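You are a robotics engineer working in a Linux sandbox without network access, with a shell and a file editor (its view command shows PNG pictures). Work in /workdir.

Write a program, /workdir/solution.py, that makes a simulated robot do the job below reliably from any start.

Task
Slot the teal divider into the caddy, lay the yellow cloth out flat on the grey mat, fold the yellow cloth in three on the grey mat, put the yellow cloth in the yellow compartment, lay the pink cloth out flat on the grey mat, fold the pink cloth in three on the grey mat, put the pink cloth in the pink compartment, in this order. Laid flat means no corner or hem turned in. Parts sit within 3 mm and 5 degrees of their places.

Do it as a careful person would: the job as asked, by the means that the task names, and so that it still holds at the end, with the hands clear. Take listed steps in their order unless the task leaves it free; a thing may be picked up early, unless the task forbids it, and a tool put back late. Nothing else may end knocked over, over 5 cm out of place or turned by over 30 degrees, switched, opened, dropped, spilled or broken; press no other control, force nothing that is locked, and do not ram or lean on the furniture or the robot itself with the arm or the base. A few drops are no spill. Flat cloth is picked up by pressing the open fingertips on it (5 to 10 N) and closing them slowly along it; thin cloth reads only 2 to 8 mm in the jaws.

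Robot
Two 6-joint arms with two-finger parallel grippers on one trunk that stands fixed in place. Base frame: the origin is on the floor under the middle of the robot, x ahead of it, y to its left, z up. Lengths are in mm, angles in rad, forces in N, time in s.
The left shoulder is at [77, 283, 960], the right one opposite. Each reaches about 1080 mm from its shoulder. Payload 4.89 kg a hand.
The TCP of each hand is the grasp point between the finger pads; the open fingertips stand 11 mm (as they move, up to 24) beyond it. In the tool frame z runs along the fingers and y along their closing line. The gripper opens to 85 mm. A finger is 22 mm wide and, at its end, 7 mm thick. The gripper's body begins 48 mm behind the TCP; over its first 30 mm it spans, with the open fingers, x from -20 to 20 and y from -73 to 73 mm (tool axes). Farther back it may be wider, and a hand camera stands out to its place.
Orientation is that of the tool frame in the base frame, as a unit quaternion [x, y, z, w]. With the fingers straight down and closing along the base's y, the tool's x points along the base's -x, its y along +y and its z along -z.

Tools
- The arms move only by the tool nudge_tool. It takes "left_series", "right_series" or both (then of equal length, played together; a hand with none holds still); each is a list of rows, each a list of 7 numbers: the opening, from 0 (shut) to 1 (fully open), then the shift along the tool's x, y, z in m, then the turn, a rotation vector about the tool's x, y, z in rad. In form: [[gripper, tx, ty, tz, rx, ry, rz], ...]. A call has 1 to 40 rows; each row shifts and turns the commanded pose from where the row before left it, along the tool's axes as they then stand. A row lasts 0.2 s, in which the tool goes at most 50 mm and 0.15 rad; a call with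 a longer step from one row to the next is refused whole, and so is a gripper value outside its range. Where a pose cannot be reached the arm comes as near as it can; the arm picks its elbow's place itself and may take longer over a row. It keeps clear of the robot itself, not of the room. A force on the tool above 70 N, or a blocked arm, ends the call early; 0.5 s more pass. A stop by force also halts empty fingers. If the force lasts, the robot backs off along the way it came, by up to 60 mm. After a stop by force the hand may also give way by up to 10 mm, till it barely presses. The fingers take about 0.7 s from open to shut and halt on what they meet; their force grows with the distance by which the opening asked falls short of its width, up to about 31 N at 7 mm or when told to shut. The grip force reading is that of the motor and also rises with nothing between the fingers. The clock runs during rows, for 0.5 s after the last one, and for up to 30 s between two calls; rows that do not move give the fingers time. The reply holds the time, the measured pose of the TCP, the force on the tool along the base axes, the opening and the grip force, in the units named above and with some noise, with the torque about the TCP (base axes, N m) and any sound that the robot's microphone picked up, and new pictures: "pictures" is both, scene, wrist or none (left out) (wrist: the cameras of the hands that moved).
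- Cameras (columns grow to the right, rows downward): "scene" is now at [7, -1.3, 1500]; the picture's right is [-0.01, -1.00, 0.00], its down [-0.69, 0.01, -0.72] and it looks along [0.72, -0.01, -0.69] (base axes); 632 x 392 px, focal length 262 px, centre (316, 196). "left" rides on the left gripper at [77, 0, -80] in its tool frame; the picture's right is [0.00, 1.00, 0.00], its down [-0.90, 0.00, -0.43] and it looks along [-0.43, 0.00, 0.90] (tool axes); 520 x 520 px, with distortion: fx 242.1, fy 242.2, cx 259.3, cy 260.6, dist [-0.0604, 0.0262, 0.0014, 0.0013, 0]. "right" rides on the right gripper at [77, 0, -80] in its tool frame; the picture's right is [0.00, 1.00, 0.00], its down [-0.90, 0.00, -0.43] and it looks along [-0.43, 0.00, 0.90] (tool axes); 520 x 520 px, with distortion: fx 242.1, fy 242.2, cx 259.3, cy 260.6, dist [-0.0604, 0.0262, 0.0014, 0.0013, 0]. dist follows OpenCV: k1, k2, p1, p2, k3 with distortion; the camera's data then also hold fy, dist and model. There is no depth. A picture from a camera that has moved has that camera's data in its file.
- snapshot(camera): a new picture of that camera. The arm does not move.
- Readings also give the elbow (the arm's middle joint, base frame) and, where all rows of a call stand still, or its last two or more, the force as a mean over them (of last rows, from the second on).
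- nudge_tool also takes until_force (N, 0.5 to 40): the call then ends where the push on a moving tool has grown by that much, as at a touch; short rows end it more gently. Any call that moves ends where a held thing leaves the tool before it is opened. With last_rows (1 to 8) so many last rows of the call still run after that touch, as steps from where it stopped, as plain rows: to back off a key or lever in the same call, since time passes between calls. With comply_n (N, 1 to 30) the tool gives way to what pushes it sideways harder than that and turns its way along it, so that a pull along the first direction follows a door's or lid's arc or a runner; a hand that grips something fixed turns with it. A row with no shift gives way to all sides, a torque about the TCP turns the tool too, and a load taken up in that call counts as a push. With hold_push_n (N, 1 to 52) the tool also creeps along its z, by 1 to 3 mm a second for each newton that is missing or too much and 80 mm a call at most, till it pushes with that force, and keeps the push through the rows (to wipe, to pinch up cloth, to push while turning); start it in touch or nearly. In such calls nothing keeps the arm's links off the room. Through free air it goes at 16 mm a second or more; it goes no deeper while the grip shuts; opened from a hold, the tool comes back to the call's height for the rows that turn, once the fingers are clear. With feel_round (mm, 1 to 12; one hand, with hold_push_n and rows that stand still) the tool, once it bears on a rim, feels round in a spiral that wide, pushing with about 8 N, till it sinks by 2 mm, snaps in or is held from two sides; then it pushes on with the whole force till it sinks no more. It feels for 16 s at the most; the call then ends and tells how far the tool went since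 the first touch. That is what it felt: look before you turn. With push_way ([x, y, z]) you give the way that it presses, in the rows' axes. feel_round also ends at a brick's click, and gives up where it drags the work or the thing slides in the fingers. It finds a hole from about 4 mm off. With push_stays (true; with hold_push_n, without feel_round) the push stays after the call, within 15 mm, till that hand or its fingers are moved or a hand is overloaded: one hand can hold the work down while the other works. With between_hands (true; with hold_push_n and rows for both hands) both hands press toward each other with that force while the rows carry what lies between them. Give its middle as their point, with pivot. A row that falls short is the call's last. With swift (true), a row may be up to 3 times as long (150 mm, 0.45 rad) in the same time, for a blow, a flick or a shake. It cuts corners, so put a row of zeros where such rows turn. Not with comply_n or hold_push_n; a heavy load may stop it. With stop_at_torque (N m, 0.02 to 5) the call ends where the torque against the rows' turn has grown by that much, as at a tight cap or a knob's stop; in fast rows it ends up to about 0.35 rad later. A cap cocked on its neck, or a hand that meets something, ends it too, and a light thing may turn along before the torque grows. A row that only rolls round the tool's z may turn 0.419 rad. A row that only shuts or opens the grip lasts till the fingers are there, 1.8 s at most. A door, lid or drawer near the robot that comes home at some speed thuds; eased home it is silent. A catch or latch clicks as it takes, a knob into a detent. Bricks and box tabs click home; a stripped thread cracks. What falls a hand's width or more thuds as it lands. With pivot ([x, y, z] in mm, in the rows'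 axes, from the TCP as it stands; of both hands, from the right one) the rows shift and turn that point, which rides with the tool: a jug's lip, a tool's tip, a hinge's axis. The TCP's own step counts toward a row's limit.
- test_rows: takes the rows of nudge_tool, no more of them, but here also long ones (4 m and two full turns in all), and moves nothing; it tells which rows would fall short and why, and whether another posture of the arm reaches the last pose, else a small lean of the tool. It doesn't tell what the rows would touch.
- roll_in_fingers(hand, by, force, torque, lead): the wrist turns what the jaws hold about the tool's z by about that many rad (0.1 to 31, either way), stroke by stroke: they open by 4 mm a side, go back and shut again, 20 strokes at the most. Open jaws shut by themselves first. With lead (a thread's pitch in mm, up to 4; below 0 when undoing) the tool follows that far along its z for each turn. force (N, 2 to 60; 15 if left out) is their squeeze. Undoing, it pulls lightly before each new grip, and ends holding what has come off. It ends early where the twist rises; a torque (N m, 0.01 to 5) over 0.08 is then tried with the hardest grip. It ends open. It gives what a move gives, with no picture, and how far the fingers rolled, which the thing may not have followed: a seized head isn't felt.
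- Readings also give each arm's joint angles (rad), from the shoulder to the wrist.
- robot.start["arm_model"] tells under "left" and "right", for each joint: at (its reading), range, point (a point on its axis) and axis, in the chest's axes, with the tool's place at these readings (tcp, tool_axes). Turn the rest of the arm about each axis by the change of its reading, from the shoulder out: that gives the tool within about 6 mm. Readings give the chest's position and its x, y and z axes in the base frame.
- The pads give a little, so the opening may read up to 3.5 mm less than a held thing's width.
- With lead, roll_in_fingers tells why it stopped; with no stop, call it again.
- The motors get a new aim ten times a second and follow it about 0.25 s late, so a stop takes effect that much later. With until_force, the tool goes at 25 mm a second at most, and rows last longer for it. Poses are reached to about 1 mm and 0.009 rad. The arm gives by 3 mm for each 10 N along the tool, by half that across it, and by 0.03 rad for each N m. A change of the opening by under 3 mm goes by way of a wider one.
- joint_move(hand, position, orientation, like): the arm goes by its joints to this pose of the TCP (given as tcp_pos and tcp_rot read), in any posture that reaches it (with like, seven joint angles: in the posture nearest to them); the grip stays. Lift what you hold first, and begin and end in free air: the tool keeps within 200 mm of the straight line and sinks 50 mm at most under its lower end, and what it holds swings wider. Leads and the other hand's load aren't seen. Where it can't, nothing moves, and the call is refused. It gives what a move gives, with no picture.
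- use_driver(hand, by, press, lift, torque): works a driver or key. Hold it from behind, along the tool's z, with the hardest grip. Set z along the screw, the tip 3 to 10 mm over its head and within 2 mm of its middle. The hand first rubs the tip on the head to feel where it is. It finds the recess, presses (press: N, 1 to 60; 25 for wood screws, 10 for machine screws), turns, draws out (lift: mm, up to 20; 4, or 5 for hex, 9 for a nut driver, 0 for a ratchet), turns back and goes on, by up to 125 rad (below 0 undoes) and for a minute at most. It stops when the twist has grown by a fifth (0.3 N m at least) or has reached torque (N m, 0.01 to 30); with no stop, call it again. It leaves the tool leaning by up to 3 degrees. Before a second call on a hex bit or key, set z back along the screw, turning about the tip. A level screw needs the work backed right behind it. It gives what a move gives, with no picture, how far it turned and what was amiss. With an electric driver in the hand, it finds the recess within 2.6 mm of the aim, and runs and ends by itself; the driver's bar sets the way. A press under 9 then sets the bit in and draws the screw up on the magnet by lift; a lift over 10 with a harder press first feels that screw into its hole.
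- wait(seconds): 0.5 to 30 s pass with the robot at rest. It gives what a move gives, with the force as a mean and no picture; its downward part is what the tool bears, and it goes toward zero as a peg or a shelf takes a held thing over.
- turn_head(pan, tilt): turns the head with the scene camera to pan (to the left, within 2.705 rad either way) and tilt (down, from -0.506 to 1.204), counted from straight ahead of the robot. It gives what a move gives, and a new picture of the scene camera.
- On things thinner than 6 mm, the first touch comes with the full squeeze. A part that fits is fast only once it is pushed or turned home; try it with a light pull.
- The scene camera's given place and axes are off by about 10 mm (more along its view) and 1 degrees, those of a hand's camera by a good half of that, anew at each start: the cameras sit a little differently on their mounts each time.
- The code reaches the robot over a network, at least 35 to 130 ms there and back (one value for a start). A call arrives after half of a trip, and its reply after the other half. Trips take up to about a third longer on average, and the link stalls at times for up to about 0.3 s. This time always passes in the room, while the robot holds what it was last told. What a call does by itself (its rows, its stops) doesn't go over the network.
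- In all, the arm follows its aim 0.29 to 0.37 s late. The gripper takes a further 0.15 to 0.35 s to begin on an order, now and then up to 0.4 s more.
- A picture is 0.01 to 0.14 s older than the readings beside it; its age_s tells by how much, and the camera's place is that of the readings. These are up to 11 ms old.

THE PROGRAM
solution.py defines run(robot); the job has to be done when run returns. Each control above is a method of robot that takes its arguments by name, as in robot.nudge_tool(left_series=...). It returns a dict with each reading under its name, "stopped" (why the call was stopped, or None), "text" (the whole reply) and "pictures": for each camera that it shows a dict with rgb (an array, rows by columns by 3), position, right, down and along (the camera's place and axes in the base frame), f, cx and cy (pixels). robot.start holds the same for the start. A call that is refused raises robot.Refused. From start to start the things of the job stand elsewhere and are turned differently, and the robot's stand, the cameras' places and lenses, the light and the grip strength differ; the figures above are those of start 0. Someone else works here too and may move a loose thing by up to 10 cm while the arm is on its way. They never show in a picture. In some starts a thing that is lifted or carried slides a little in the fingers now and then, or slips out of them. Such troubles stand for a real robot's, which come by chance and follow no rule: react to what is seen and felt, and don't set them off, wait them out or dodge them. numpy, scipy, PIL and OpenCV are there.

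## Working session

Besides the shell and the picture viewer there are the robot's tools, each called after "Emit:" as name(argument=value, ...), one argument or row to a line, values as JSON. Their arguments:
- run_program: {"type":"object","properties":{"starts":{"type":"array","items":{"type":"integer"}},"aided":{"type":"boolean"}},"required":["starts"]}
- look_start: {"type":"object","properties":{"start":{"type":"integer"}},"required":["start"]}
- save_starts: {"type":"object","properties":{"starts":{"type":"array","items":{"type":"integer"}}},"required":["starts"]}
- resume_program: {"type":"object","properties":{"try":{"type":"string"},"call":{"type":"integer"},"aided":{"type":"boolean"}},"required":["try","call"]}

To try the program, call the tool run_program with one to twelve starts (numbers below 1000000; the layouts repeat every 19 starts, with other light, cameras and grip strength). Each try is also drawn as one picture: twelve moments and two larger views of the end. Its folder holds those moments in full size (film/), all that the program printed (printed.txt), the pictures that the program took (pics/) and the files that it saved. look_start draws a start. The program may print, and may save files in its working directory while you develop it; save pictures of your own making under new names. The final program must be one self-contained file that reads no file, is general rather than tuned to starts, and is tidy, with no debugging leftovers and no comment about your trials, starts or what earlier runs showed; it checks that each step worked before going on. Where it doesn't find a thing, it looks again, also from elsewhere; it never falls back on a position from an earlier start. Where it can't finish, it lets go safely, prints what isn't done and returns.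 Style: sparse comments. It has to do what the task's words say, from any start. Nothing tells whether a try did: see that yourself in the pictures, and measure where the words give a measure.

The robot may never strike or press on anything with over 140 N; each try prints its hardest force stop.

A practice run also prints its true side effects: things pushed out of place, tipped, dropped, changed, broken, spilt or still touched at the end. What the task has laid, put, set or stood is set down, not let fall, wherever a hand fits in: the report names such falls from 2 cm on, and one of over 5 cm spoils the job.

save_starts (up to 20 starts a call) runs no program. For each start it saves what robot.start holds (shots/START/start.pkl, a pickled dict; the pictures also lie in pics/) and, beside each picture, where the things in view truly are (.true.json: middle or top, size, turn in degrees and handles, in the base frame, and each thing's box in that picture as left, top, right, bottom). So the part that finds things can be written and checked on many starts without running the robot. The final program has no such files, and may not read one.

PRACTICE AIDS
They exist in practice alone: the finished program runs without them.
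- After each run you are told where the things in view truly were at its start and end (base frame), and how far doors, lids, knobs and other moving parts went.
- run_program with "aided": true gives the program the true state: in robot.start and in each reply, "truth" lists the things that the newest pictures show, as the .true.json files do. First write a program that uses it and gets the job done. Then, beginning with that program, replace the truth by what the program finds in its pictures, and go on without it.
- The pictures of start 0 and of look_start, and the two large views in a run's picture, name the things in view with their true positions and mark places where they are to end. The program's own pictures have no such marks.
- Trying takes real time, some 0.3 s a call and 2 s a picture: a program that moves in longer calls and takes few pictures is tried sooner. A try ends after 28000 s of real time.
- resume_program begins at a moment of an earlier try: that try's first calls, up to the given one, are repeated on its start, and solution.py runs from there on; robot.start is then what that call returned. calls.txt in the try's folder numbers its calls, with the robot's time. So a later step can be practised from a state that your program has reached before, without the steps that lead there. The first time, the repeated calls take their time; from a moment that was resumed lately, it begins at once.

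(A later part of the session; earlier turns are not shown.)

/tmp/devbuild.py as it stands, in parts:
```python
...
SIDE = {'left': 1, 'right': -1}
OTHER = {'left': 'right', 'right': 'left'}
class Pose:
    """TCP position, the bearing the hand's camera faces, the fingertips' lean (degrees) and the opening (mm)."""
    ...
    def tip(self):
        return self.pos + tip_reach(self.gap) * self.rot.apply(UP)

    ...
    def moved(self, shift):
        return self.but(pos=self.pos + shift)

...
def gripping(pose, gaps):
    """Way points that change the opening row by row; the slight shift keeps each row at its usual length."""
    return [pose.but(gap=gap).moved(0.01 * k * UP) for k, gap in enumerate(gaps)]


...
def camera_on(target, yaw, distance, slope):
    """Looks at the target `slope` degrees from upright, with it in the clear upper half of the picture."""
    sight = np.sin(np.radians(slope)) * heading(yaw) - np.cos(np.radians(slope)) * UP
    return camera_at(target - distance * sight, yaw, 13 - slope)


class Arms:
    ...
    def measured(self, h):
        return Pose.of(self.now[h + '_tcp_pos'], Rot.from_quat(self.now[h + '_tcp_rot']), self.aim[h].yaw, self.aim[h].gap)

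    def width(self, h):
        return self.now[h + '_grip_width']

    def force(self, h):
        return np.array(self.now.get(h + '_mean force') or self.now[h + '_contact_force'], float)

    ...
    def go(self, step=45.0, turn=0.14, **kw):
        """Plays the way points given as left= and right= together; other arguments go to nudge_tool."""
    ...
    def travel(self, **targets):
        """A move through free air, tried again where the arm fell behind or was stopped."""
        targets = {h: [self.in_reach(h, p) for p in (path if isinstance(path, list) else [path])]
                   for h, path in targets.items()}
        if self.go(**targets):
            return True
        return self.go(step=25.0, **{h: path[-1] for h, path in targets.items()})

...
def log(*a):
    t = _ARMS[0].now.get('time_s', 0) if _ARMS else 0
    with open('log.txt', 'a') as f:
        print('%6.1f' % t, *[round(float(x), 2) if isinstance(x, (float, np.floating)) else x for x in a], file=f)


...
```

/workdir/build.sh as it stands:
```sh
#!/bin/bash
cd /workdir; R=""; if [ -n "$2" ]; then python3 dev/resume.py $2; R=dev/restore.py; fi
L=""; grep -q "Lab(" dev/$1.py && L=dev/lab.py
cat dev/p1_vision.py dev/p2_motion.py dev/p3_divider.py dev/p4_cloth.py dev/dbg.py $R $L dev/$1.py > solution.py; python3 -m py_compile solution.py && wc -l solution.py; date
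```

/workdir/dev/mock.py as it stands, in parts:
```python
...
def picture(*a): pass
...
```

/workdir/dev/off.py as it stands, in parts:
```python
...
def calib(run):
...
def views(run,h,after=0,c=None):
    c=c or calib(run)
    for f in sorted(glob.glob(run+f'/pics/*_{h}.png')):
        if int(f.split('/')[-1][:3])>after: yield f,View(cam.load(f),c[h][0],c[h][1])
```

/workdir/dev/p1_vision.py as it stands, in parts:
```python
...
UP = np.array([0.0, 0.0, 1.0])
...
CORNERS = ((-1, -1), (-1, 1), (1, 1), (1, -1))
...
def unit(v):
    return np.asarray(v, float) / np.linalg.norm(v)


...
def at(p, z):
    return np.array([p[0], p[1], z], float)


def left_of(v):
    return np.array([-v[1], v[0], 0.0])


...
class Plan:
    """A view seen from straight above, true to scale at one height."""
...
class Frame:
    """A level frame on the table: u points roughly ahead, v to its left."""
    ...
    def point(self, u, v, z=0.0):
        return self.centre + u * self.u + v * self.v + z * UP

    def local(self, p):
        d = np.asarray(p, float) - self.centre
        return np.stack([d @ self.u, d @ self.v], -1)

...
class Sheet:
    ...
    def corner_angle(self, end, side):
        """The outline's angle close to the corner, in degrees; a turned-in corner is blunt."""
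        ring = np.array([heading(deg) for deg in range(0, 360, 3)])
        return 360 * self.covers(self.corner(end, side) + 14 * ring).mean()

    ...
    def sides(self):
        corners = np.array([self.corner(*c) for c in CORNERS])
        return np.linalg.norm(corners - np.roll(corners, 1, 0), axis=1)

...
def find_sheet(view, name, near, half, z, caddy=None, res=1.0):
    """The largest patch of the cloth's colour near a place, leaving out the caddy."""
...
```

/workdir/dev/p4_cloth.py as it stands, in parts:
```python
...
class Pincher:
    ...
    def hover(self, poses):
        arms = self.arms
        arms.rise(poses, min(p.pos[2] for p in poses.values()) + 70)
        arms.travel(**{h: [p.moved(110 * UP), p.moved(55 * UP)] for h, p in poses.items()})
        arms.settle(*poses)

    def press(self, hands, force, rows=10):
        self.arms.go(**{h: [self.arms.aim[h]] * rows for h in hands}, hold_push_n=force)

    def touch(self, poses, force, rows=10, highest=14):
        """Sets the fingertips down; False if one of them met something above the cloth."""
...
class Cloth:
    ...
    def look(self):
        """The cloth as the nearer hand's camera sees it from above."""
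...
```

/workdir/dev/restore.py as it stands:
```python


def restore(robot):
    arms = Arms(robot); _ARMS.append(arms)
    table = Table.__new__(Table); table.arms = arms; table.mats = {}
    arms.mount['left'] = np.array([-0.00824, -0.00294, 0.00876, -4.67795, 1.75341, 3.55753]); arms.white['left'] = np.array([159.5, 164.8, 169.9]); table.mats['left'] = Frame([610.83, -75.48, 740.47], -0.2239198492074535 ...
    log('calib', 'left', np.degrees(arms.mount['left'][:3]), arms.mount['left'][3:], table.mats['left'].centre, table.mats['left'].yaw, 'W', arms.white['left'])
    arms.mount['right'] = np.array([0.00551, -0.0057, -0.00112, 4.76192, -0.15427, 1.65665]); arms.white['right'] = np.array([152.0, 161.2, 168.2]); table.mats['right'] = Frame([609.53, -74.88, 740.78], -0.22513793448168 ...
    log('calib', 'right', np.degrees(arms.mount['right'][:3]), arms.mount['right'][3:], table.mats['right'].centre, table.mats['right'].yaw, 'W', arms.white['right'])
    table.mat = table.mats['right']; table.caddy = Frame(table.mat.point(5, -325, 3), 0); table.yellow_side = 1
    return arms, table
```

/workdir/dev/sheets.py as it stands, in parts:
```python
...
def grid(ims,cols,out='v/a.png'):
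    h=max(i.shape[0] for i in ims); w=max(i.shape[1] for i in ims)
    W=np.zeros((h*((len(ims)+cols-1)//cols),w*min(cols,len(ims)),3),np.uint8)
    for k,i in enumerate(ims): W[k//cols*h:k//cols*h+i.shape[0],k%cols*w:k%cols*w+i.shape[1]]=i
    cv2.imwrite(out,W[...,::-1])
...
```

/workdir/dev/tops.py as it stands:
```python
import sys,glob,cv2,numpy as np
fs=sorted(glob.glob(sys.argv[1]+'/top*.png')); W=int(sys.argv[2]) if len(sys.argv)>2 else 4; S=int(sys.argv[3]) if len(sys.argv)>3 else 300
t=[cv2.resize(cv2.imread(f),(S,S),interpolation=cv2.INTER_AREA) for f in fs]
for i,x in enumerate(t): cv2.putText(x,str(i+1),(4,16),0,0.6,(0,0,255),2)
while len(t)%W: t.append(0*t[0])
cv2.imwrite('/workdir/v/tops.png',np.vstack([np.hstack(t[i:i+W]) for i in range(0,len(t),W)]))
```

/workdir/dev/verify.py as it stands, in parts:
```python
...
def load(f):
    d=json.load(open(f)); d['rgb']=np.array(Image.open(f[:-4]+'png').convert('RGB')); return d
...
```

Emit:
resume_program(
  try="049_start602696",
  call=215,
  aided=true,
)

```text
start 602696: the program ran to its end; ended at 509 s after 48 calls; force stops 0; side effects: none; picture: runs/052_start602696/film.png
truly, at the start (base frame, mm): caddy divider middle [843.0, -91.0, 768.0], turned -87.0 degrees; yellow cloth middle [616.0, 233.0, 756.0]; grey mat top [610.0, -75.0, 742.0], turned -90.0 degrees; yellow compartment top [615.0, -335.0, 745.0], turned -90.0 degrees; pink cloth middle [788.0, 262.0, 757.0]; pink compartment top [615.0, -465.0, 745.0], turned -90.0 degrees; cloth caddy middle [615.0, -400.0, 760.0], turned -90.0 degrees; wash tub middle [704.0, 250.0, 757.0], turned -81.0 degrees; ring cutter middle [665.0, 420.0, 750.0], turned -90.0 degrees; tin middle [565.0, 420.0, 749.0], turned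 -78.0 degrees; divider rest middle [843.0, -91.0, 749.0], turned -87.0 degrees; pink box right side middle [641.0, 518.0, 741.0], turned to 0.0 degrees (shut 90.0, open 0.0); pink box right front ear middle [539.0, 518.0, 741.0], turned to -0.0 degrees (shut 90.0, open 0.0)
truly, at the end (base frame, mm): caddy divider middle [620.0, -400.0, 767.0], turned 0.0 degrees; yellow cloth middle [617.0, -43.0, 744.0]; grey mat top [610.0, -75.0, 742.0], turned -90.0 degrees; pink cloth middle [786.0, 261.0, 757.0]; wash tub middle [704.0, 250.0, 757.0], turned -81.0 degrees; divider rest middle [842.0, -91.0, 749.0], turned -87.0 degrees; tin middle [565.0, 420.0, 749.0], turned -78.0 degrees; ring cutter middle [665.0, 420.0, 750.0], turned -90.0 degrees; pink box right side middle [641.0, 518.0, 741.0], turned to 0.0 degrees (shut 90.0, open 0.0); pink box right front ear middle [539.0, 518.0, 741.0], turned to -0.0 degrees (shut 90.0, open 0.0); pink box right back ear middle [743.0, 518.0, 741.0], turned to 0.0 degrees (shut 90.0, open 0.0); pink box middle [641.0, 630.0, 741.0], turned -90.0 degrees; pink box front wall middle [540.0, 630.0, 741.0], turned to -0.0 degrees (shut 90.0, open 0.0); pink box right lid wing middle [843.0, 529.0, 741.0], turned to 0.0 degrees (shut 90.0, open 0.0); pink box wall top middle [511.0, 630.0, 741.0], turned to -0.0 degrees (shut 90.0, open 0.0); pink box inner wall middle [483.0, 630.0, 741.0], turned to -0.0 degrees (shut 90.0, open 0.0)
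truly, parts that move: pink box right side turns from 90 (shut) to 0 (open) degrees: 0 at the start, 0 to 0 on the way, 0 at the end; pink box right front ear turns from 90 (shut) to 0 (open) degrees: -0 at the start, -0 to -0 on the way, -0 at the end; pink box right back ear turns from 90 (shut) to 0 (open) degrees: 0 at the start, 0 to 0 on the way, 0 at the end; pink box front wall turns from 90 (shut) to 0 (open) degrees: -0 at the start, -0 to -0 on the way, -0 at the end; pink box wall top turns from 90 (shut) to 0 (open) degrees: -0 at the start, -0 to -0 on the way, -0 at the end; pink box right lid wing turns from 90 (shut) to 0 (open) degrees: 0 at the start, 0 to 0 on the way, 0 at the end; pink box inner wall turns from 90 (shut) to 0 (open) degrees: -0 at the start, -0 to -0 on the way, -0 at the end
```

```bash
cd /workdir && python3 dev/tops.py runs/052_start602696 4 ; cut -c1-250 runs/052_start602696/log.txt
```

```text
 403.4 calib left [-0.47 -0.17  0.5 ] [-4.68  1.75  3.56] [610.83 -75.48 740.47] -0.22 W [159.5 164.8 169.9]
 403.4 calib right [ 0.32 -0.33 -0.06] [ 4.76 -0.15  1.66] [609.53 -74.88 740.78] -0.23 W [152.  161.2 168.2]
 404.3 SHEET 1 [-21.   2.] 1 size [263. 269.] side 255 ang [102, 98, 137, 95] sides [252. 257. 242. 247.] top [(13.0, [2, 1, 3, 4])]
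 407.6   corner [128.47 124.79] [118.36 114.9 ]
 419.9   touch [0.22] [(array([-1.4,  1. ,  5.4]), [0.02, 0.01, -0.01])]
 426.7   ironed [-2.74 -0.38  5.5 ] 0.0 2.22
 433.4   ironed [-2.38 -0.47  5.67] 0.0 2.42
 438.9 SHEET 3 [-17.   7.] 0 size [261. 270.] side 256 ang [99, 95, 121, 87] sides [252. 258. 245. 261.] top [(17.0, [2, 1, 6, 3])]
 441.1   corner [130.02 123.45] [123.05 126.51]
 453.1   touch [0.12] [(array([-1. ,  0.8,  4.9]), [0.05, 0.04, 0.0])]
 459.9   ironed [-2.32 -1.7   5.97] 0.0 2.32
 466.6   ironed [-2.99  0.2   7.31] 0.0 2.12
 472.4 SHEET 5 [-14.   9.] 0 size [264. 268.] side 256 ang [95, 102, 134, 90] sides [253. 258. 252. 252.] top [(14.0, [2, 2, 8, 3])]
 475.6   corner [129.26 125.74] [128.28 119.74]
 487.7   touch [0.22] [(array([-2.5,  1.2,  9.1]), [0.05, 0.11, 0.02])]
 494.5   ironed [-4.11 -0.12  9.57] 0.1 2.12
 501.2   ironed [-3.64  0.3   9.6 ] 0.1 2.22
 506.6 SHEET 7 [ 7. 31.] 0 size [262. 266.] side 254 ang [98, 98, 118, 95] sides [253. 257. 229. 259.] top [(19.0, [3, 1, 2, 3])]
```

View /workdir/v/tops.png

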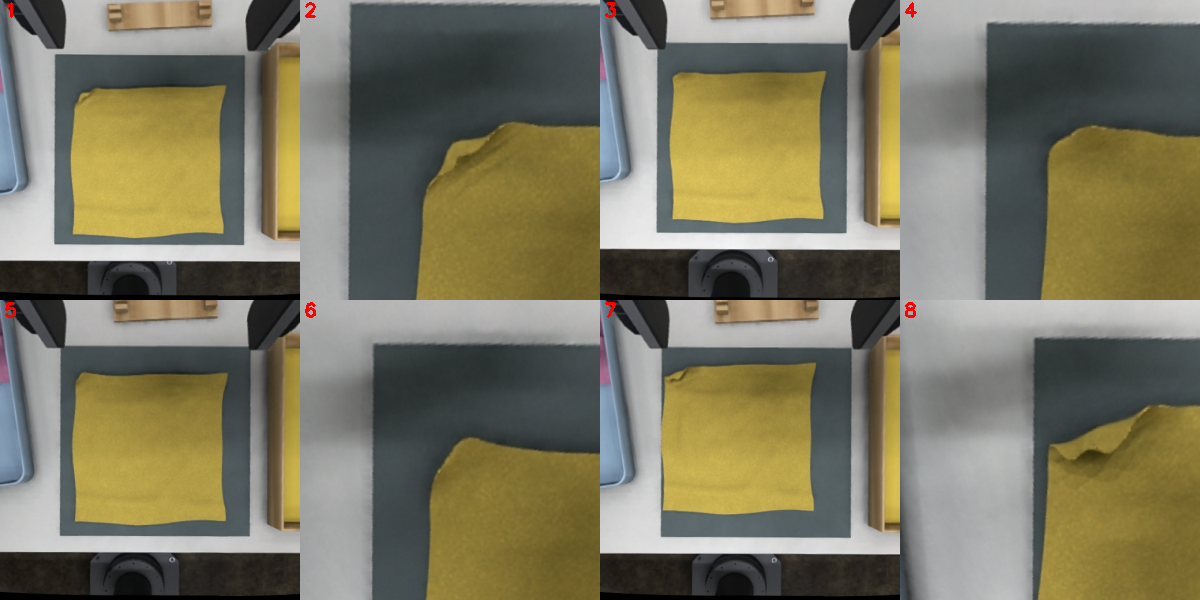

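```bash
cd /workdir && python3 - <<'EOF'
import cv2,numpy as np,glob
fs=['050_start602696/top03','050_start602696/top07','050_start602696/top08','051_start602696/top08','051_start602696/top10','052_start602696/top02','052_start602696/top04','052_start602696/top06']
t=[cv2.resize(cv2.imread(glob.glob('runs/'+f+'*')[0])[90:290,130:330],(480,480),interpolation=cv2.INTER_CUBIC) for f in fs]
t=[np.clip((x.astype(float)-40)*1.7,0,255).astype(np.uint8) for x in t]
cv2.imwrite('v/tops.png',np.vstack([np.hstack(t[:4]),np.hstack(t[4:])]))
EOF
```

```text
(no output)
```

View /workdir/v/tops.png

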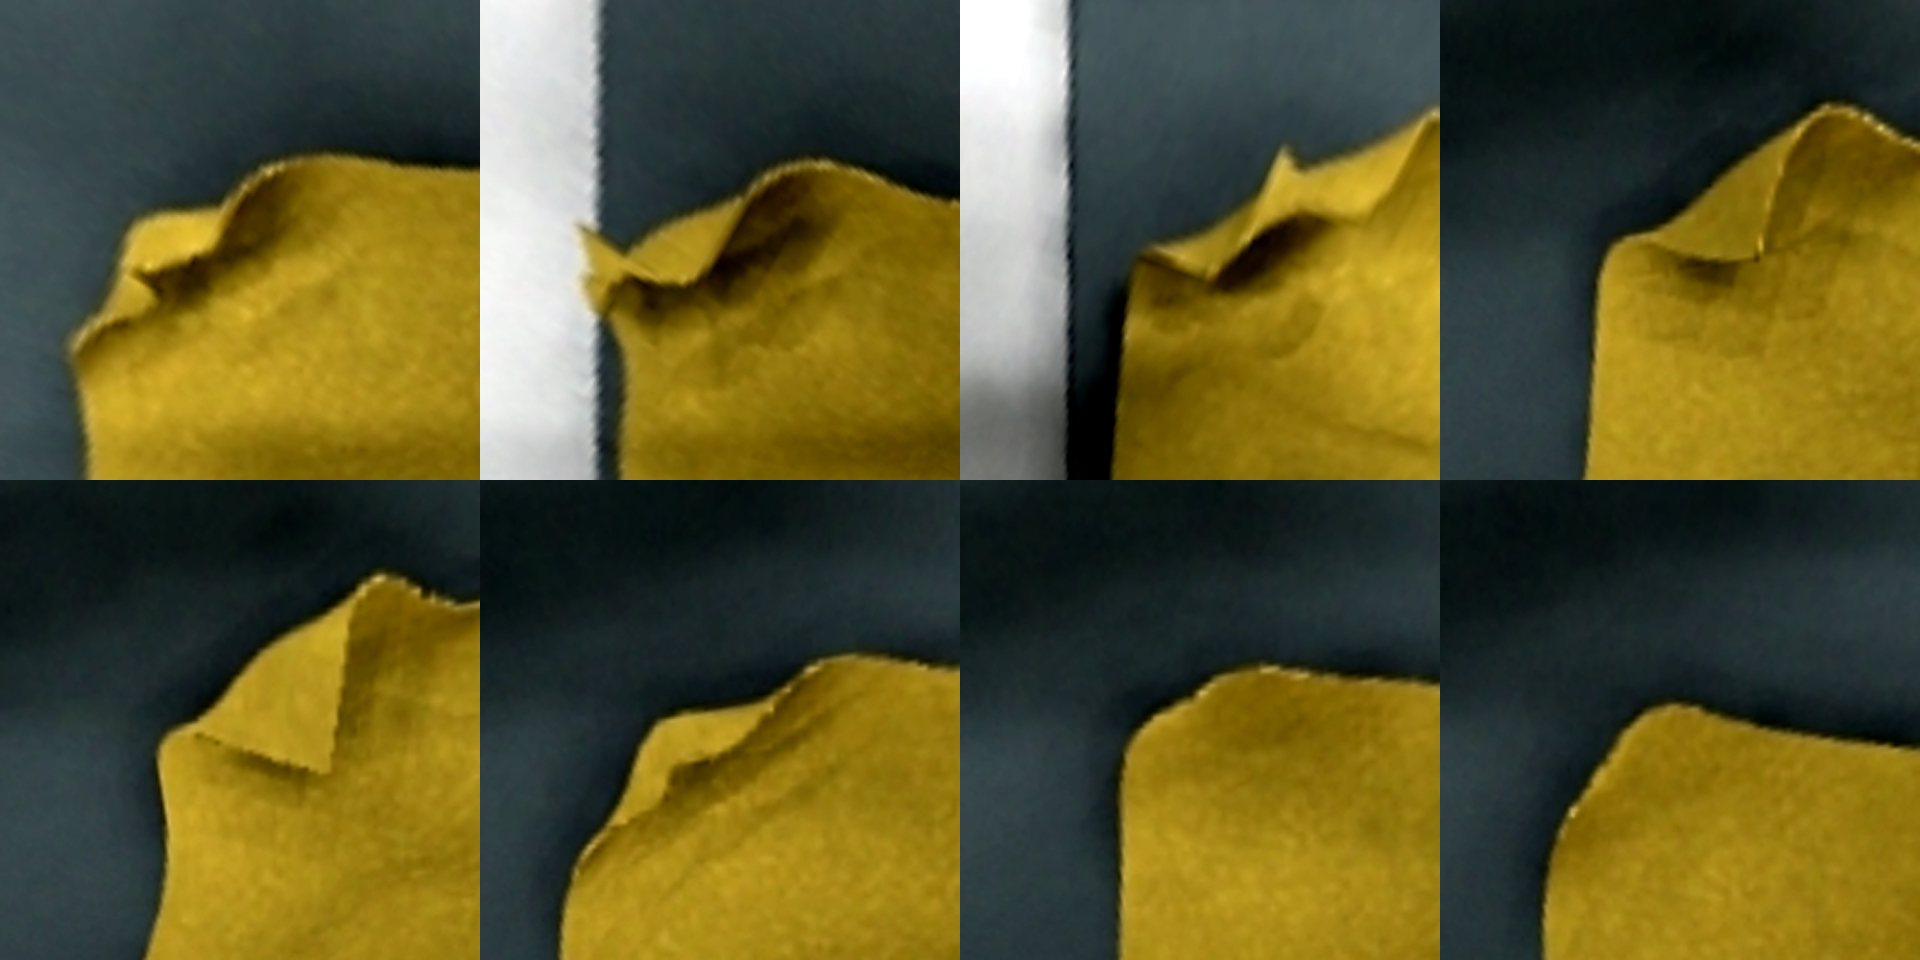

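```bash
cd /workdir && cat > dev/e30.py <<'EOF'


def closeup(cloth, point):
    arms, mat = cloth.arms, cloth.mat
    arms.travel(left=Pose(mat.point(0, 430, 260), arms.aim['left'].yaw), right=camera_on(point, 80, 170, 40))
    picture(Plan(arms.look('right'), point, 70, mat.z + 1, 0.35), 'close')


def iron(self, sheet, end, side, mode, inset, aside):
    arms, fingers, frame = self.arms, self.fingers, sheet.frame
    h = 'left' if side > 0 else 'right'
    way = unit(end * frame.u + side * frame.v)
    corner = sheet.corner(end, -side) + sheet.corner(-end, side) - sheet.corner(-end, -side)
    log('  corner', frame.local(corner), frame.local(sheet.corner(end, side)))
    pose = fingers.pose(h, at(corner - 66 * way + aside * left_of(way), self.mat.z + 2), frame.yaw - 45 * SIDE[h], 24 if mode == 'pinch' else 0)
    arms.travel(**{OTHER[h]: Pose(self.mat.point(-60, -230 * SIDE[h], 250), arms.aim[OTHER[h]].yaw)})
    fingers.hover({h: pose})
    if fingers.touch({h: pose}, 3, 8):
        up = arms.aim[h].moved(3.5 * UP)
        arms.go(**{h: [up, up, up.moved((66 - inset) * way)]}, step=4)
        if mode == 'pinch':
            fingers.press([h], 9)
            arms.go(**{h: gripping(arms.aim[h], [20, 16, 12, 8, 4] + [0] * 15)}, hold_push_n=9)
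            log('  pinched', arms.width(h))
            arms.go(**{h: gripping(arms.aim[h], [5, 10, 15, 20, 25, 25, 25])}, hold_push_n=5)
        else:
            fingers.press([h], 20, 40)
        log('  ironed', arms.force(h), arms.width(h), arms.measured(h).tip[2] - self.mat.z)
    arms.go(**{h: arms.aim[h].moved(70 * UP)}, step=25)


def run(robot):
    arms, table = restore(robot)
    cloth = Cloth(table, 'yellow'); cloth.place = table.mat.centre
    sheet = cloth.look()
    c = (1, 1)
    closeup(cloth, sheet.corner(*c))
    for mode, inset, aside in (('press', 20, -3), ('pinch', 22, -3), ('pinch', 26, -10)):
        iron(cloth, sheet, *c, mode, inset, aside)
        sheet = cloth.look()
        closeup(cloth, sheet.corner(*c))
EOF
./build.sh e30 049_start602696
```

```text
1820 solution.py
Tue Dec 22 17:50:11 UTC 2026
```

Emit:
resume_program(
  try="049_start602696",
  call=215,
  aided=true,
)

```text
start 602696: the program ran to its end; ended at 523 s after 50 calls; force stops 0; side effects: none; picture: runs/053_start602696/film.png
truly, at the start (base frame, mm): caddy divider middle [843.0, -91.0, 768.0], turned -87.0 degrees; yellow cloth middle [616.0, 233.0, 756.0]; grey mat top [610.0, -75.0, 742.0], turned -90.0 degrees; yellow compartment top [615.0, -335.0, 745.0], turned -90.0 degrees; pink cloth middle [788.0, 262.0, 757.0]; pink compartment top [615.0, -465.0, 745.0], turned -90.0 degrees; cloth caddy middle [615.0, -400.0, 760.0], turned -90.0 degrees; wash tub middle [704.0, 250.0, 757.0], turned -81.0 degrees; ring cutter middle [665.0, 420.0, 750.0], turned -90.0 degrees; tin middle [565.0, 420.0, 749.0], turned -78.0 degrees; divider rest middle [843.0, -91.0, 749.0], turned -87.0 degrees; pink box right side middle [641.0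, 518.0, 741.0], turned to 0.0 degrees (shut 90.0, open 0.0); pink box right front ear middle [539.0, 518.0, 741.0], turned to -0.0 degrees (shut 90.0, open 0.0)
truly, at the end (base frame, mm): caddy divider middle [620.0, -400.0, 767.0], turned 0.0 degrees; yellow cloth middle [603.0, -60.0, 744.0]; grey mat top [610.0, -75.0, 742.0], turned -90.0 degrees; yellow compartment top [620.0, -336.0, 745.0], turned -90.0 degrees; pink cloth middle [786.0, 261.0, 757.0]; divider rest middle [842.0, -91.0, 749.0], turned -87.0 degrees; wash tub middle [704.0, 250.0, 757.0], turned -81.0 degrees; tin middle [565.0, 420.0, 749.0], turned -78.0 degrees; ring cutter middle [665.0, 420.0, 750.0], turned -90.0 degrees; pink box right side middle [641.0, 518.0, 741.0], turned to 0.0 degrees (shut 90.0, open 0.0); pink box right front ear middle [539.0, 518.0, 741.0], turned to -0.0 degrees (shut 90.0, open 0.0); pink box right back ear middle [743.0, 518.0, 741.0], turned to 0.0 degrees (shut 90.0, open 0.0); pink box middle [641.0, 630.0, 741.0], turned -90.0 degrees; pink box front wall middle [540.0, 630.0, 741.0], turned to -0.0 degrees (shut 90.0, open 0.0); pink box right lid wing middle [843.0, 529.0, 741.0], turned to 0.0 degrees (shut 90.0, open 0.0); pink box wall top middle [511.0, 630.0, 741.0], turned to -0.0 degrees (shut 90.0, open 0.0)
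truly, parts that move: pink box right side turns from 90 (shut) to 0 (open) degrees: 0 at the start, 0 to 0 on the way, 0 at the end; pink box right front ear turns from 90 (shut) to 0 (open) degrees: -0 at the start, -0 to -0 on the way, -0 at the end; pink box right back ear turns from 90 (shut) to 0 (open) degrees: 0 at the start, 0 to 0 on the way, 0 at the end; pink box front wall turns from 90 (shut) to 0 (open) degrees: -0 at the start, -0 to -0 on the way, -0 at the end; pink box wall top turns from 90 (shut) to 0 (open) degrees: -0 at the start, -0 to -0 on the way, -0 at the end; pink box right lid wing turns from 90 (shut) to 0 (open) degrees: 0 at the start, 0 to 0 on the way, 0 at the end; pink box inner wall turns from 90 (shut) to 0 (open) degrees: -0 at the start, -0 to -0 on the way, -0 at the end
```

```bash
cd /workdir && python3 dev/tops.py runs/053_start602696 4 ; cut -c1-250 runs/053_start602696/log.txt
```

```text
 403.4 calib left [-0.47 -0.17  0.5 ] [-4.68  1.75  3.56] [610.83 -75.48 740.47] -0.22 W [159.5 164.8 169.9]
 403.4 calib right [ 0.32 -0.33 -0.06] [ 4.76 -0.15  1.66] [609.53 -74.88 740.78] -0.23 W [152.  161.2 168.2]
 404.5 SHEET 1 [-20.   2.] 0 size [263. 268.] side 255 ang [102, 95, 132, 90] sides [252. 258. 241. 248.] top [(13.0, [2, 1, 3, 3])]
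 408.7   corner [127.  125.5] [116.  115.5]
 420.8   touch [0.02] [(array([-0.5,  0.4,  2.3]), [-0.01, 0.0, 0.02])]
 433.1   ironed [-5.76  2.64 19.35] 0.1 2.12
 439.3 SHEET 3 [-20.   2.] 0 size [263. 268.] side 255 ang [98, 99, 155, 90] sides [253. 258. 244. 252.] top [(14.0, [2, 1, 2, 4])]
 442.4   corner [129.  126.5] [120.  120.5]
 454.7   touch [0.52] [(array([-0.6,  0.4,  2.1]), [0.01, 0.0, -0.01])]
 471.5   pinched 4.7
 473.9   ironed [0.14 0.32 5.51] 24.6 2.6
 479.1 SHEET 5 [-15.   8.] 1 size [261. 269.] side 254 ang [95, 99, 115, 90] sides [253. 257. 248. 251.] top [(8.0, [2, 1, 1, 4])]
 482.2   corner [132.05 124.93] [126.95 119.02]
 494.2   touch [0.32] [(array([-0.7,  0.1,  2.2]), [0.04, 0.01, -0.01])]
 510.2   pinched 3.7
 513.2   ironed [-0.02 -0.23  4.97] 24.5 2.7
 519.3 SHEET 7 [-7. 14.] 0 size [263. 264.] side 254 ang [94, 94, 106, 90] sides [252. 258. 244. 249.] top [(8.0, [2, 2, 2, 4])]
```

View /workdir/v/tops.png

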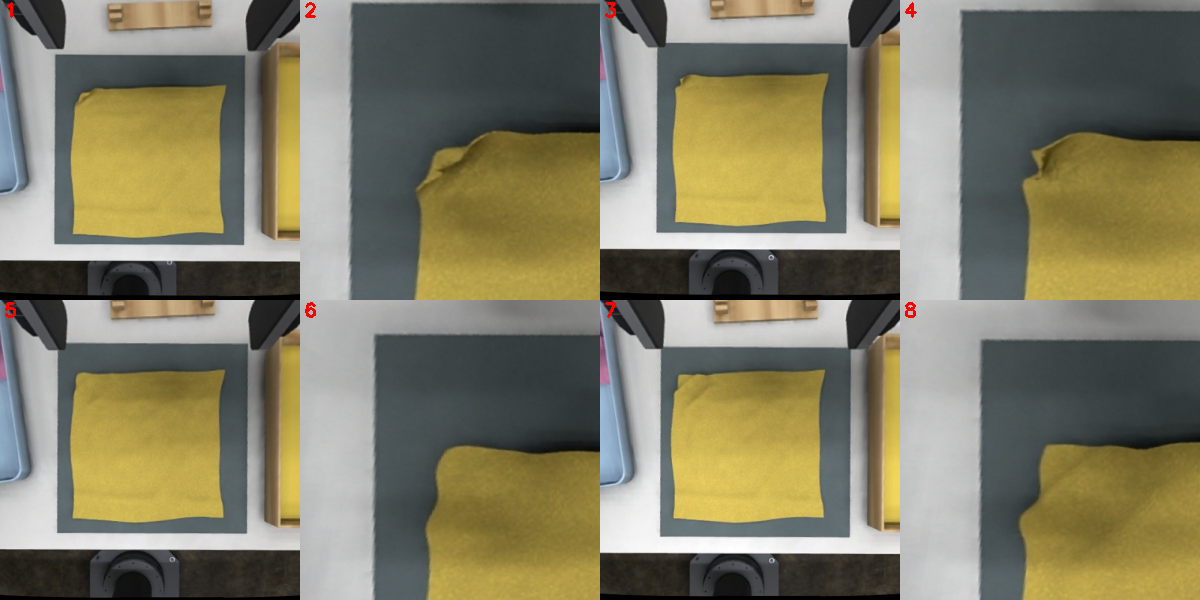

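```bash
cd /workdir && cat > dev/t_corner2.py <<'EOF'
import sys,glob,json,pickle
from multiprocessing import Pool
exec(open('/workdir/dev/off.py').read())
def reliefs(self):
    inner = ndimage.binary_erosion(self.mask, iterations=4)
    weight = inner.astype(np.float32)
    shade = np.log(self.plan.rgb.max(-1) + 0.02) * weight
    fine, coarse = (cv2.GaussianBlur(shade, (0, 0), s)[inner] / cv2.GaussianBlur(weight, (0, 0), s)[inner] for s in (2.5, 8))
    relief = (fine - coarse)
    return abs(relief).max(),[relief[np.linalg.norm(self.plan.grid[inner] - self.corner(*c), axis=1) < 35].std() for c in CORNERS]
def one(run):
    c=calib(run); m=c['right'][2]; caddy=Frame(m.point(5,-325,3),0); out=[]
    for f,v in views(run,'right',60,c):
        n=int(f.split('/')[-1][:3])
        if not 335<v.pos[2]-m.z<420: continue
        for name in ('yellow','pink'):
            sh=find_sheet(v,name,m.centre,200,m.z+1,caddy)
            if sh is None or np.linalg.norm(sh.middle-m.centre)>110: continue
            mx,rel=reliefs(sh)
            out.append(dict(run=run,n=n,name=name,area=np.sqrt(sh.area),sides=sh.sides(),ang=[sh.corner_angle(*k) for k in CORNERS],rel=rel,mx=mx,u=m.local(sh.middle)[0],
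                corners=[(sh.corner(*k)[:2]-sh.plan.origin) for k in CORNERS],im=np.clip(sh.plan.rgb*225,0,255).astype(np.uint8)))
    return out
runs=sorted(glob.glob('/workdir/runs/04[1239]_start*'))
with Pool(8) as p: res=p.map(one,runs)
pickle.dump(res,open('/tmp/looks.pkl','wb')); print(CORNERS,sum(map(len,res)))
EOF
nproc; time python3 dev/t_corner2.py && cat > dev/t_corner3.py <<'EOF'
import pickle,numpy as np,cv2
res=pickle.load(open('/tmp/looks.pkl','rb')); tiles=[]
for L in res:
    k=0
    for i,d in enumerate(L):
        k=k+1 if d['area']>238 else 0
        nxt=L[i+1] if i+1<len(L) else None
        accepted=nxt is not None and 140<nxt['area']<162 and nxt['u']>40
        if k>=4 and d['u']<5 and not accepted and d['area']>249:
            score=np.array(d['ang'])/116+np.array(d['rel'])/0.023*0.3
            print(d['run'][-15:],d['n'],k,round(d['area']),d['sides'].round(),np.round(d['ang']),(np.array(d['rel'])*1000).round(),round(d['mx']*1000),score.round(2))
            im=d['im'].copy(); cv2.circle(im,tuple(int(x) for x in d['corners'][score.argmax()]),34,(255,0,0),1)
            im=np.ascontiguousarray(im.transpose(1,0,2)[::-1,::-1,::-1][50:370,40:360]); cv2.putText(im,f"{d['run'].split('start')[-1]} #{d['n']} {score.max():.2f}",(70,170),0,0.5,(0,0,0),1); tiles.append(im)
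tiles=tiles[:30]
while len(tiles)%6: tiles.append(0*tiles[0])
cv2.imwrite('/workdir/v/corner.png',np.vstack([np.hstack(tiles[i:i+6]) for i in range(0,len(tiles),6)]))
EOF
python3 dev/t_corner3.py
```

```text
2multiprocessing.pool.RemoteTraceback: 
"""
Traceback (most recent call last):
  File "/workdir/dev/t_corner2.py", line 12, in one
    c=calib(run); m=c['right'][2]; caddy=Frame(m.point(5,-325,3),0); out=[]
  File "<string>", line 13, in calib
IndexError: list index out of range
"""

The above exception was the direct cause of the following exception:

Traceback (most recent call last):
  File "/workdir/dev/t_corner2.py", line 24, in <module>
    with Pool(8) as p: res=p.map(one,runs)
                           ~~~~~^^^^^^^^^^
IndexError: list index out of range

real	1m6.335s
user	2m2.524s
sys	0m5.870s
python3.13: can't open file '/workdir/dev/t_corner3.py': [Errno 2] No such file or directory
```

View /workdir/v/corner.png

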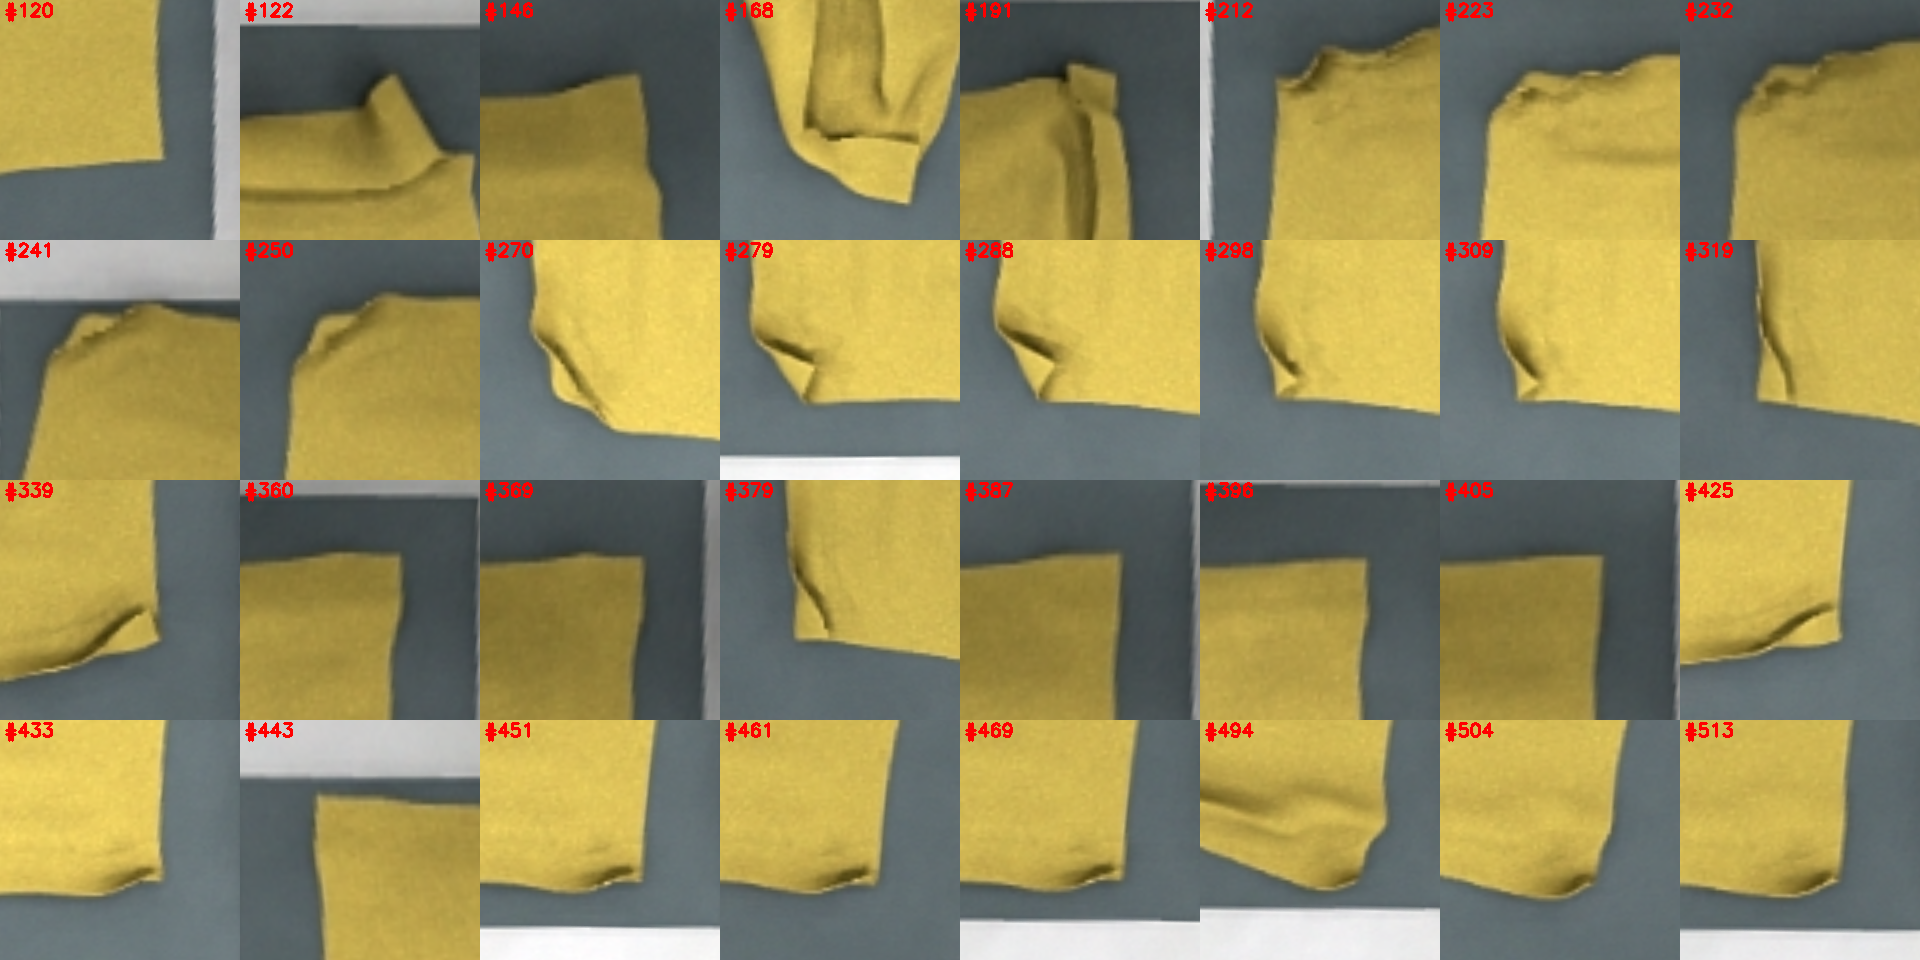

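```bash
cd /workdir && for d in runs/04[1239]_*; do echo -n "$(basename $d):$(ls $d/pics 2>/dev/null | wc -l) "; done; echo; sed -i "s|^runs=sorted.*|runs=[r for r in sorted(glob.glob('/workdir/runs/04[1239]_start*')) if len(glob.glob(r+'/pics/*_left.png'))>5]|; s/Pool(8)/Pool(2)/" dev/t_corner2.py; time python3 dev/t_corner2.py; cat > dev/t_corner3.py <<'EOF'
import pickle,numpy as np,cv2
res=pickle.load(open('/tmp/looks.pkl','rb')); tiles=[]
for L in res:
    k=0
    for i,d in enumerate(L):
        k=k+1 if d['area']>238 else 0
        nxt=L[i+1] if i+1<len(L) else None
        accepted=nxt is not None and 140<nxt['area']<162 and nxt['u']>40
        if k>=4 and d['u']<5 and not accepted and d['area']>249:
            score=np.array(d['ang'])/116+np.array(d['rel'])/0.023*0.3
            print(d['run'][-15:],d['n'],k,round(d['area']),d['sides'].round(),np.round(d['ang']),(np.array(d['rel'])*1000).round(),round(d['mx']*1000),score.round(2))
            im=d['im'].copy(); cv2.circle(im,tuple(int(x) for x in d['corners'][score.argmax()]),34,(255,0,0),1)
            im=np.ascontiguousarray(im.transpose(1,0,2)[::-1,::-1,::-1][50:370,40:360]); cv2.putText(im,f"{d['run'].split('start')[-1]} #{d['n']} {score.max():.2f}",(70,170),0,0.5,(0,0,0),1); tiles.append(im)
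tiles=tiles[:30]
while len(tiles)%6: tiles.append(0*tiles[0])
cv2.imwrite('/workdir/v/corner.png',np.vstack([np.hstack(tiles[i:i+6]) for i in range(0,len(tiles),6)]))
EOF
python3 dev/t_corner3.py
```

```text
041_start1007:0 041_start1008:0 041_start1009:0 041_start1010:0 041_start1011:0 041_start1012:0 041_start1013:0 041_start1014:0 041_start1019:0 041_start1021:0 041_start1022:0 041_start1024:0 042_start319603:146 042_start327569:120 042_start455935:124 042_start45600:140 042_start589290:124 042_start669486:120 042_start785126:116 042_start817606:132 042_start821407:126 042_start869244:122 042_start930807:116 042_start933157:120 043_start190603:120 043_start212106:120 043_start326426:120 043_start352156:242 043_start36369:124 043_start560379:116 043_start627919:120 043_start822435:136 043_start831379:120 043_start87879:128 043_start881079:310 043_start966182:128 049_start139503:138 049_start181522:120 049_start360612:140 049_start390821:126 049_start411302:126 049_start602696:192 049_start673875:154 049_start761690:116 049_start856043:152 049_start872298:116 049_start899340:120 049_start98515:146 
((-1, -1), (-1, 1), (1, 1), (1, -1)) 419
042_start821407 230 5 251 [251. 250. 253. 258.] [111.  95.  90.  98.] [9. 3. 4. 6.] 52 [1.08 0.86 0.83 0.93]
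043_start352156 168 4 254 [257. 256. 239. 248.] [ 90.  82. 148. 102.] [ 7.  7. 14.  6.] 41 [0.87 0.8  1.46 0.97]
043_start352156 186 6 253 [258. 254. 253. 240.] [ 90.  78. 131.  99.] [ 8. 10. 12.  8.] 49 [0.88 0.8  1.28 0.95]
049_start139503 146 4 253 [251. 256. 254. 243.] [115.  94.  82. 107.] [8. 6. 5. 8.] 42 [1.1  0.89 0.77 1.03]
049_start139503 156 5 252 [242. 254. 253. 243.] [114.  98.  90. 130.] [ 9.  6.  7. 14.] 41 [1.1  0.93 0.87 1.3 ]
049_start139503 165 6 254 [252. 256. 253. 246.] [110.  98.  82. 115.] [6. 5. 7. 9.] 34 [1.03 0.92 0.79 1.11]
049_start360612 149 4 251 [252. 232. 251. 242.] [102. 128.  78. 122.] [ 3. 11. 10. 25.] 87 [0.91 1.24 0.8  1.37]
049_start360612 168 6 254 [249. 234. 252. 254.] [102. 146.  86. 143.] [ 4.  8. 10. 17.] 47 [0.93 1.37 0.87 1.46]
049_start390821 150 4 253 [251. 254. 256. 258.] [107.  99.  82. 106.] [9. 9. 6. 5.] 96 [1.04 0.97 0.78 0.98]
049_start602696 250 5 255 [253. 258. 241. 248.] [ 98.  98. 135.  95.] [ 8.  6. 45.  8.] 168 [0.96 0.92 1.75 0.92]
049_start602696 279 7 254 [255. 233. 252. 249.] [ 90. 130. 102. 107.] [ 6. 87. 10. 12.] 414 [0.85 2.26 1.01 1.07]
049_start602696 298 9 254 [257. 240. 256. 251.] [ 94. 107.  90.  98.] [ 6. 66.  8.  9.] 329 [0.89 1.79 0.88 0.97]
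049_start602696 319 11 253 [257. 242. 251. 253.] [ 94. 102.  98. 102.] [ 6. 64. 10. 12.] 271 [0.89 1.71 0.98 1.04]
049_start602696 405 18 251 [255. 242. 249. 253.] [ 85.  94.  94. 102.] [ 5. 49. 11.  9.] 187 [0.81 1.45 0.95 1.  ]
049_start602696 433 20 253 [242. 261. 250. 255.] [104.  83. 102.  98.] [34.  7. 12. 11.] 164 [1.34 0.81 1.04 0.99]
049_start602696 451 22 254 [243. 260. 253. 258.] [110.  86. 102.  98.] [38.  6.  9.  7.] 168 [1.45 0.82 1.   0.94]
049_start602696 469 24 254 [244. 259. 253. 256.] [113.  81. 102. 102.] [38.  6.  9.  9.] 209 [1.48 0.78 1.   1.  ]
049_start602696 513 27 253 [240. 259. 252. 256.] [124.  78. 105. 102.] [43.  9.  8. 13.] 220 [1.62 0.78 1.02 1.05]
049_start602696 530 29 254 [241. 259. 254. 257.] [127.  78.  98.  98.] [40.  7.  7. 13.] 195 [1.61 0.76 0.93 1.01]
049_start602696 560 31 253 [241. 258. 254. 254.] [123.  82. 107. 102.] [53.  8. 11. 10.] 261 [1.75 0.81 1.07 1.02]
049_start602696 577 33 253 [242. 258. 253. 255.] [118.  82.  98. 106.] [47.  8. 10.  8.] 237 [1.63 0.81 0.98 1.02]
049_start602696 594 35 254 [242. 258. 252. 256.] [119.  82. 103. 102.] [47.  8. 11.  6.] 234 [1.64 0.81 1.02 0.96]
049_start602696 613 36 252 [243. 256. 250. 257.] [119.  82. 102. 102.] [39. 13. 12. 13.] 215 [1.54 0.87 1.03 1.05]
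049_start602696 630 38 255 [243. 260. 254. 255.] [119.  82. 102. 102.] [40.  8. 10. 10.] 209 [1.55 0.81 1.01 1.01]
real	0m55.425s
user	1m43.285s
sys	0m2.642s
```

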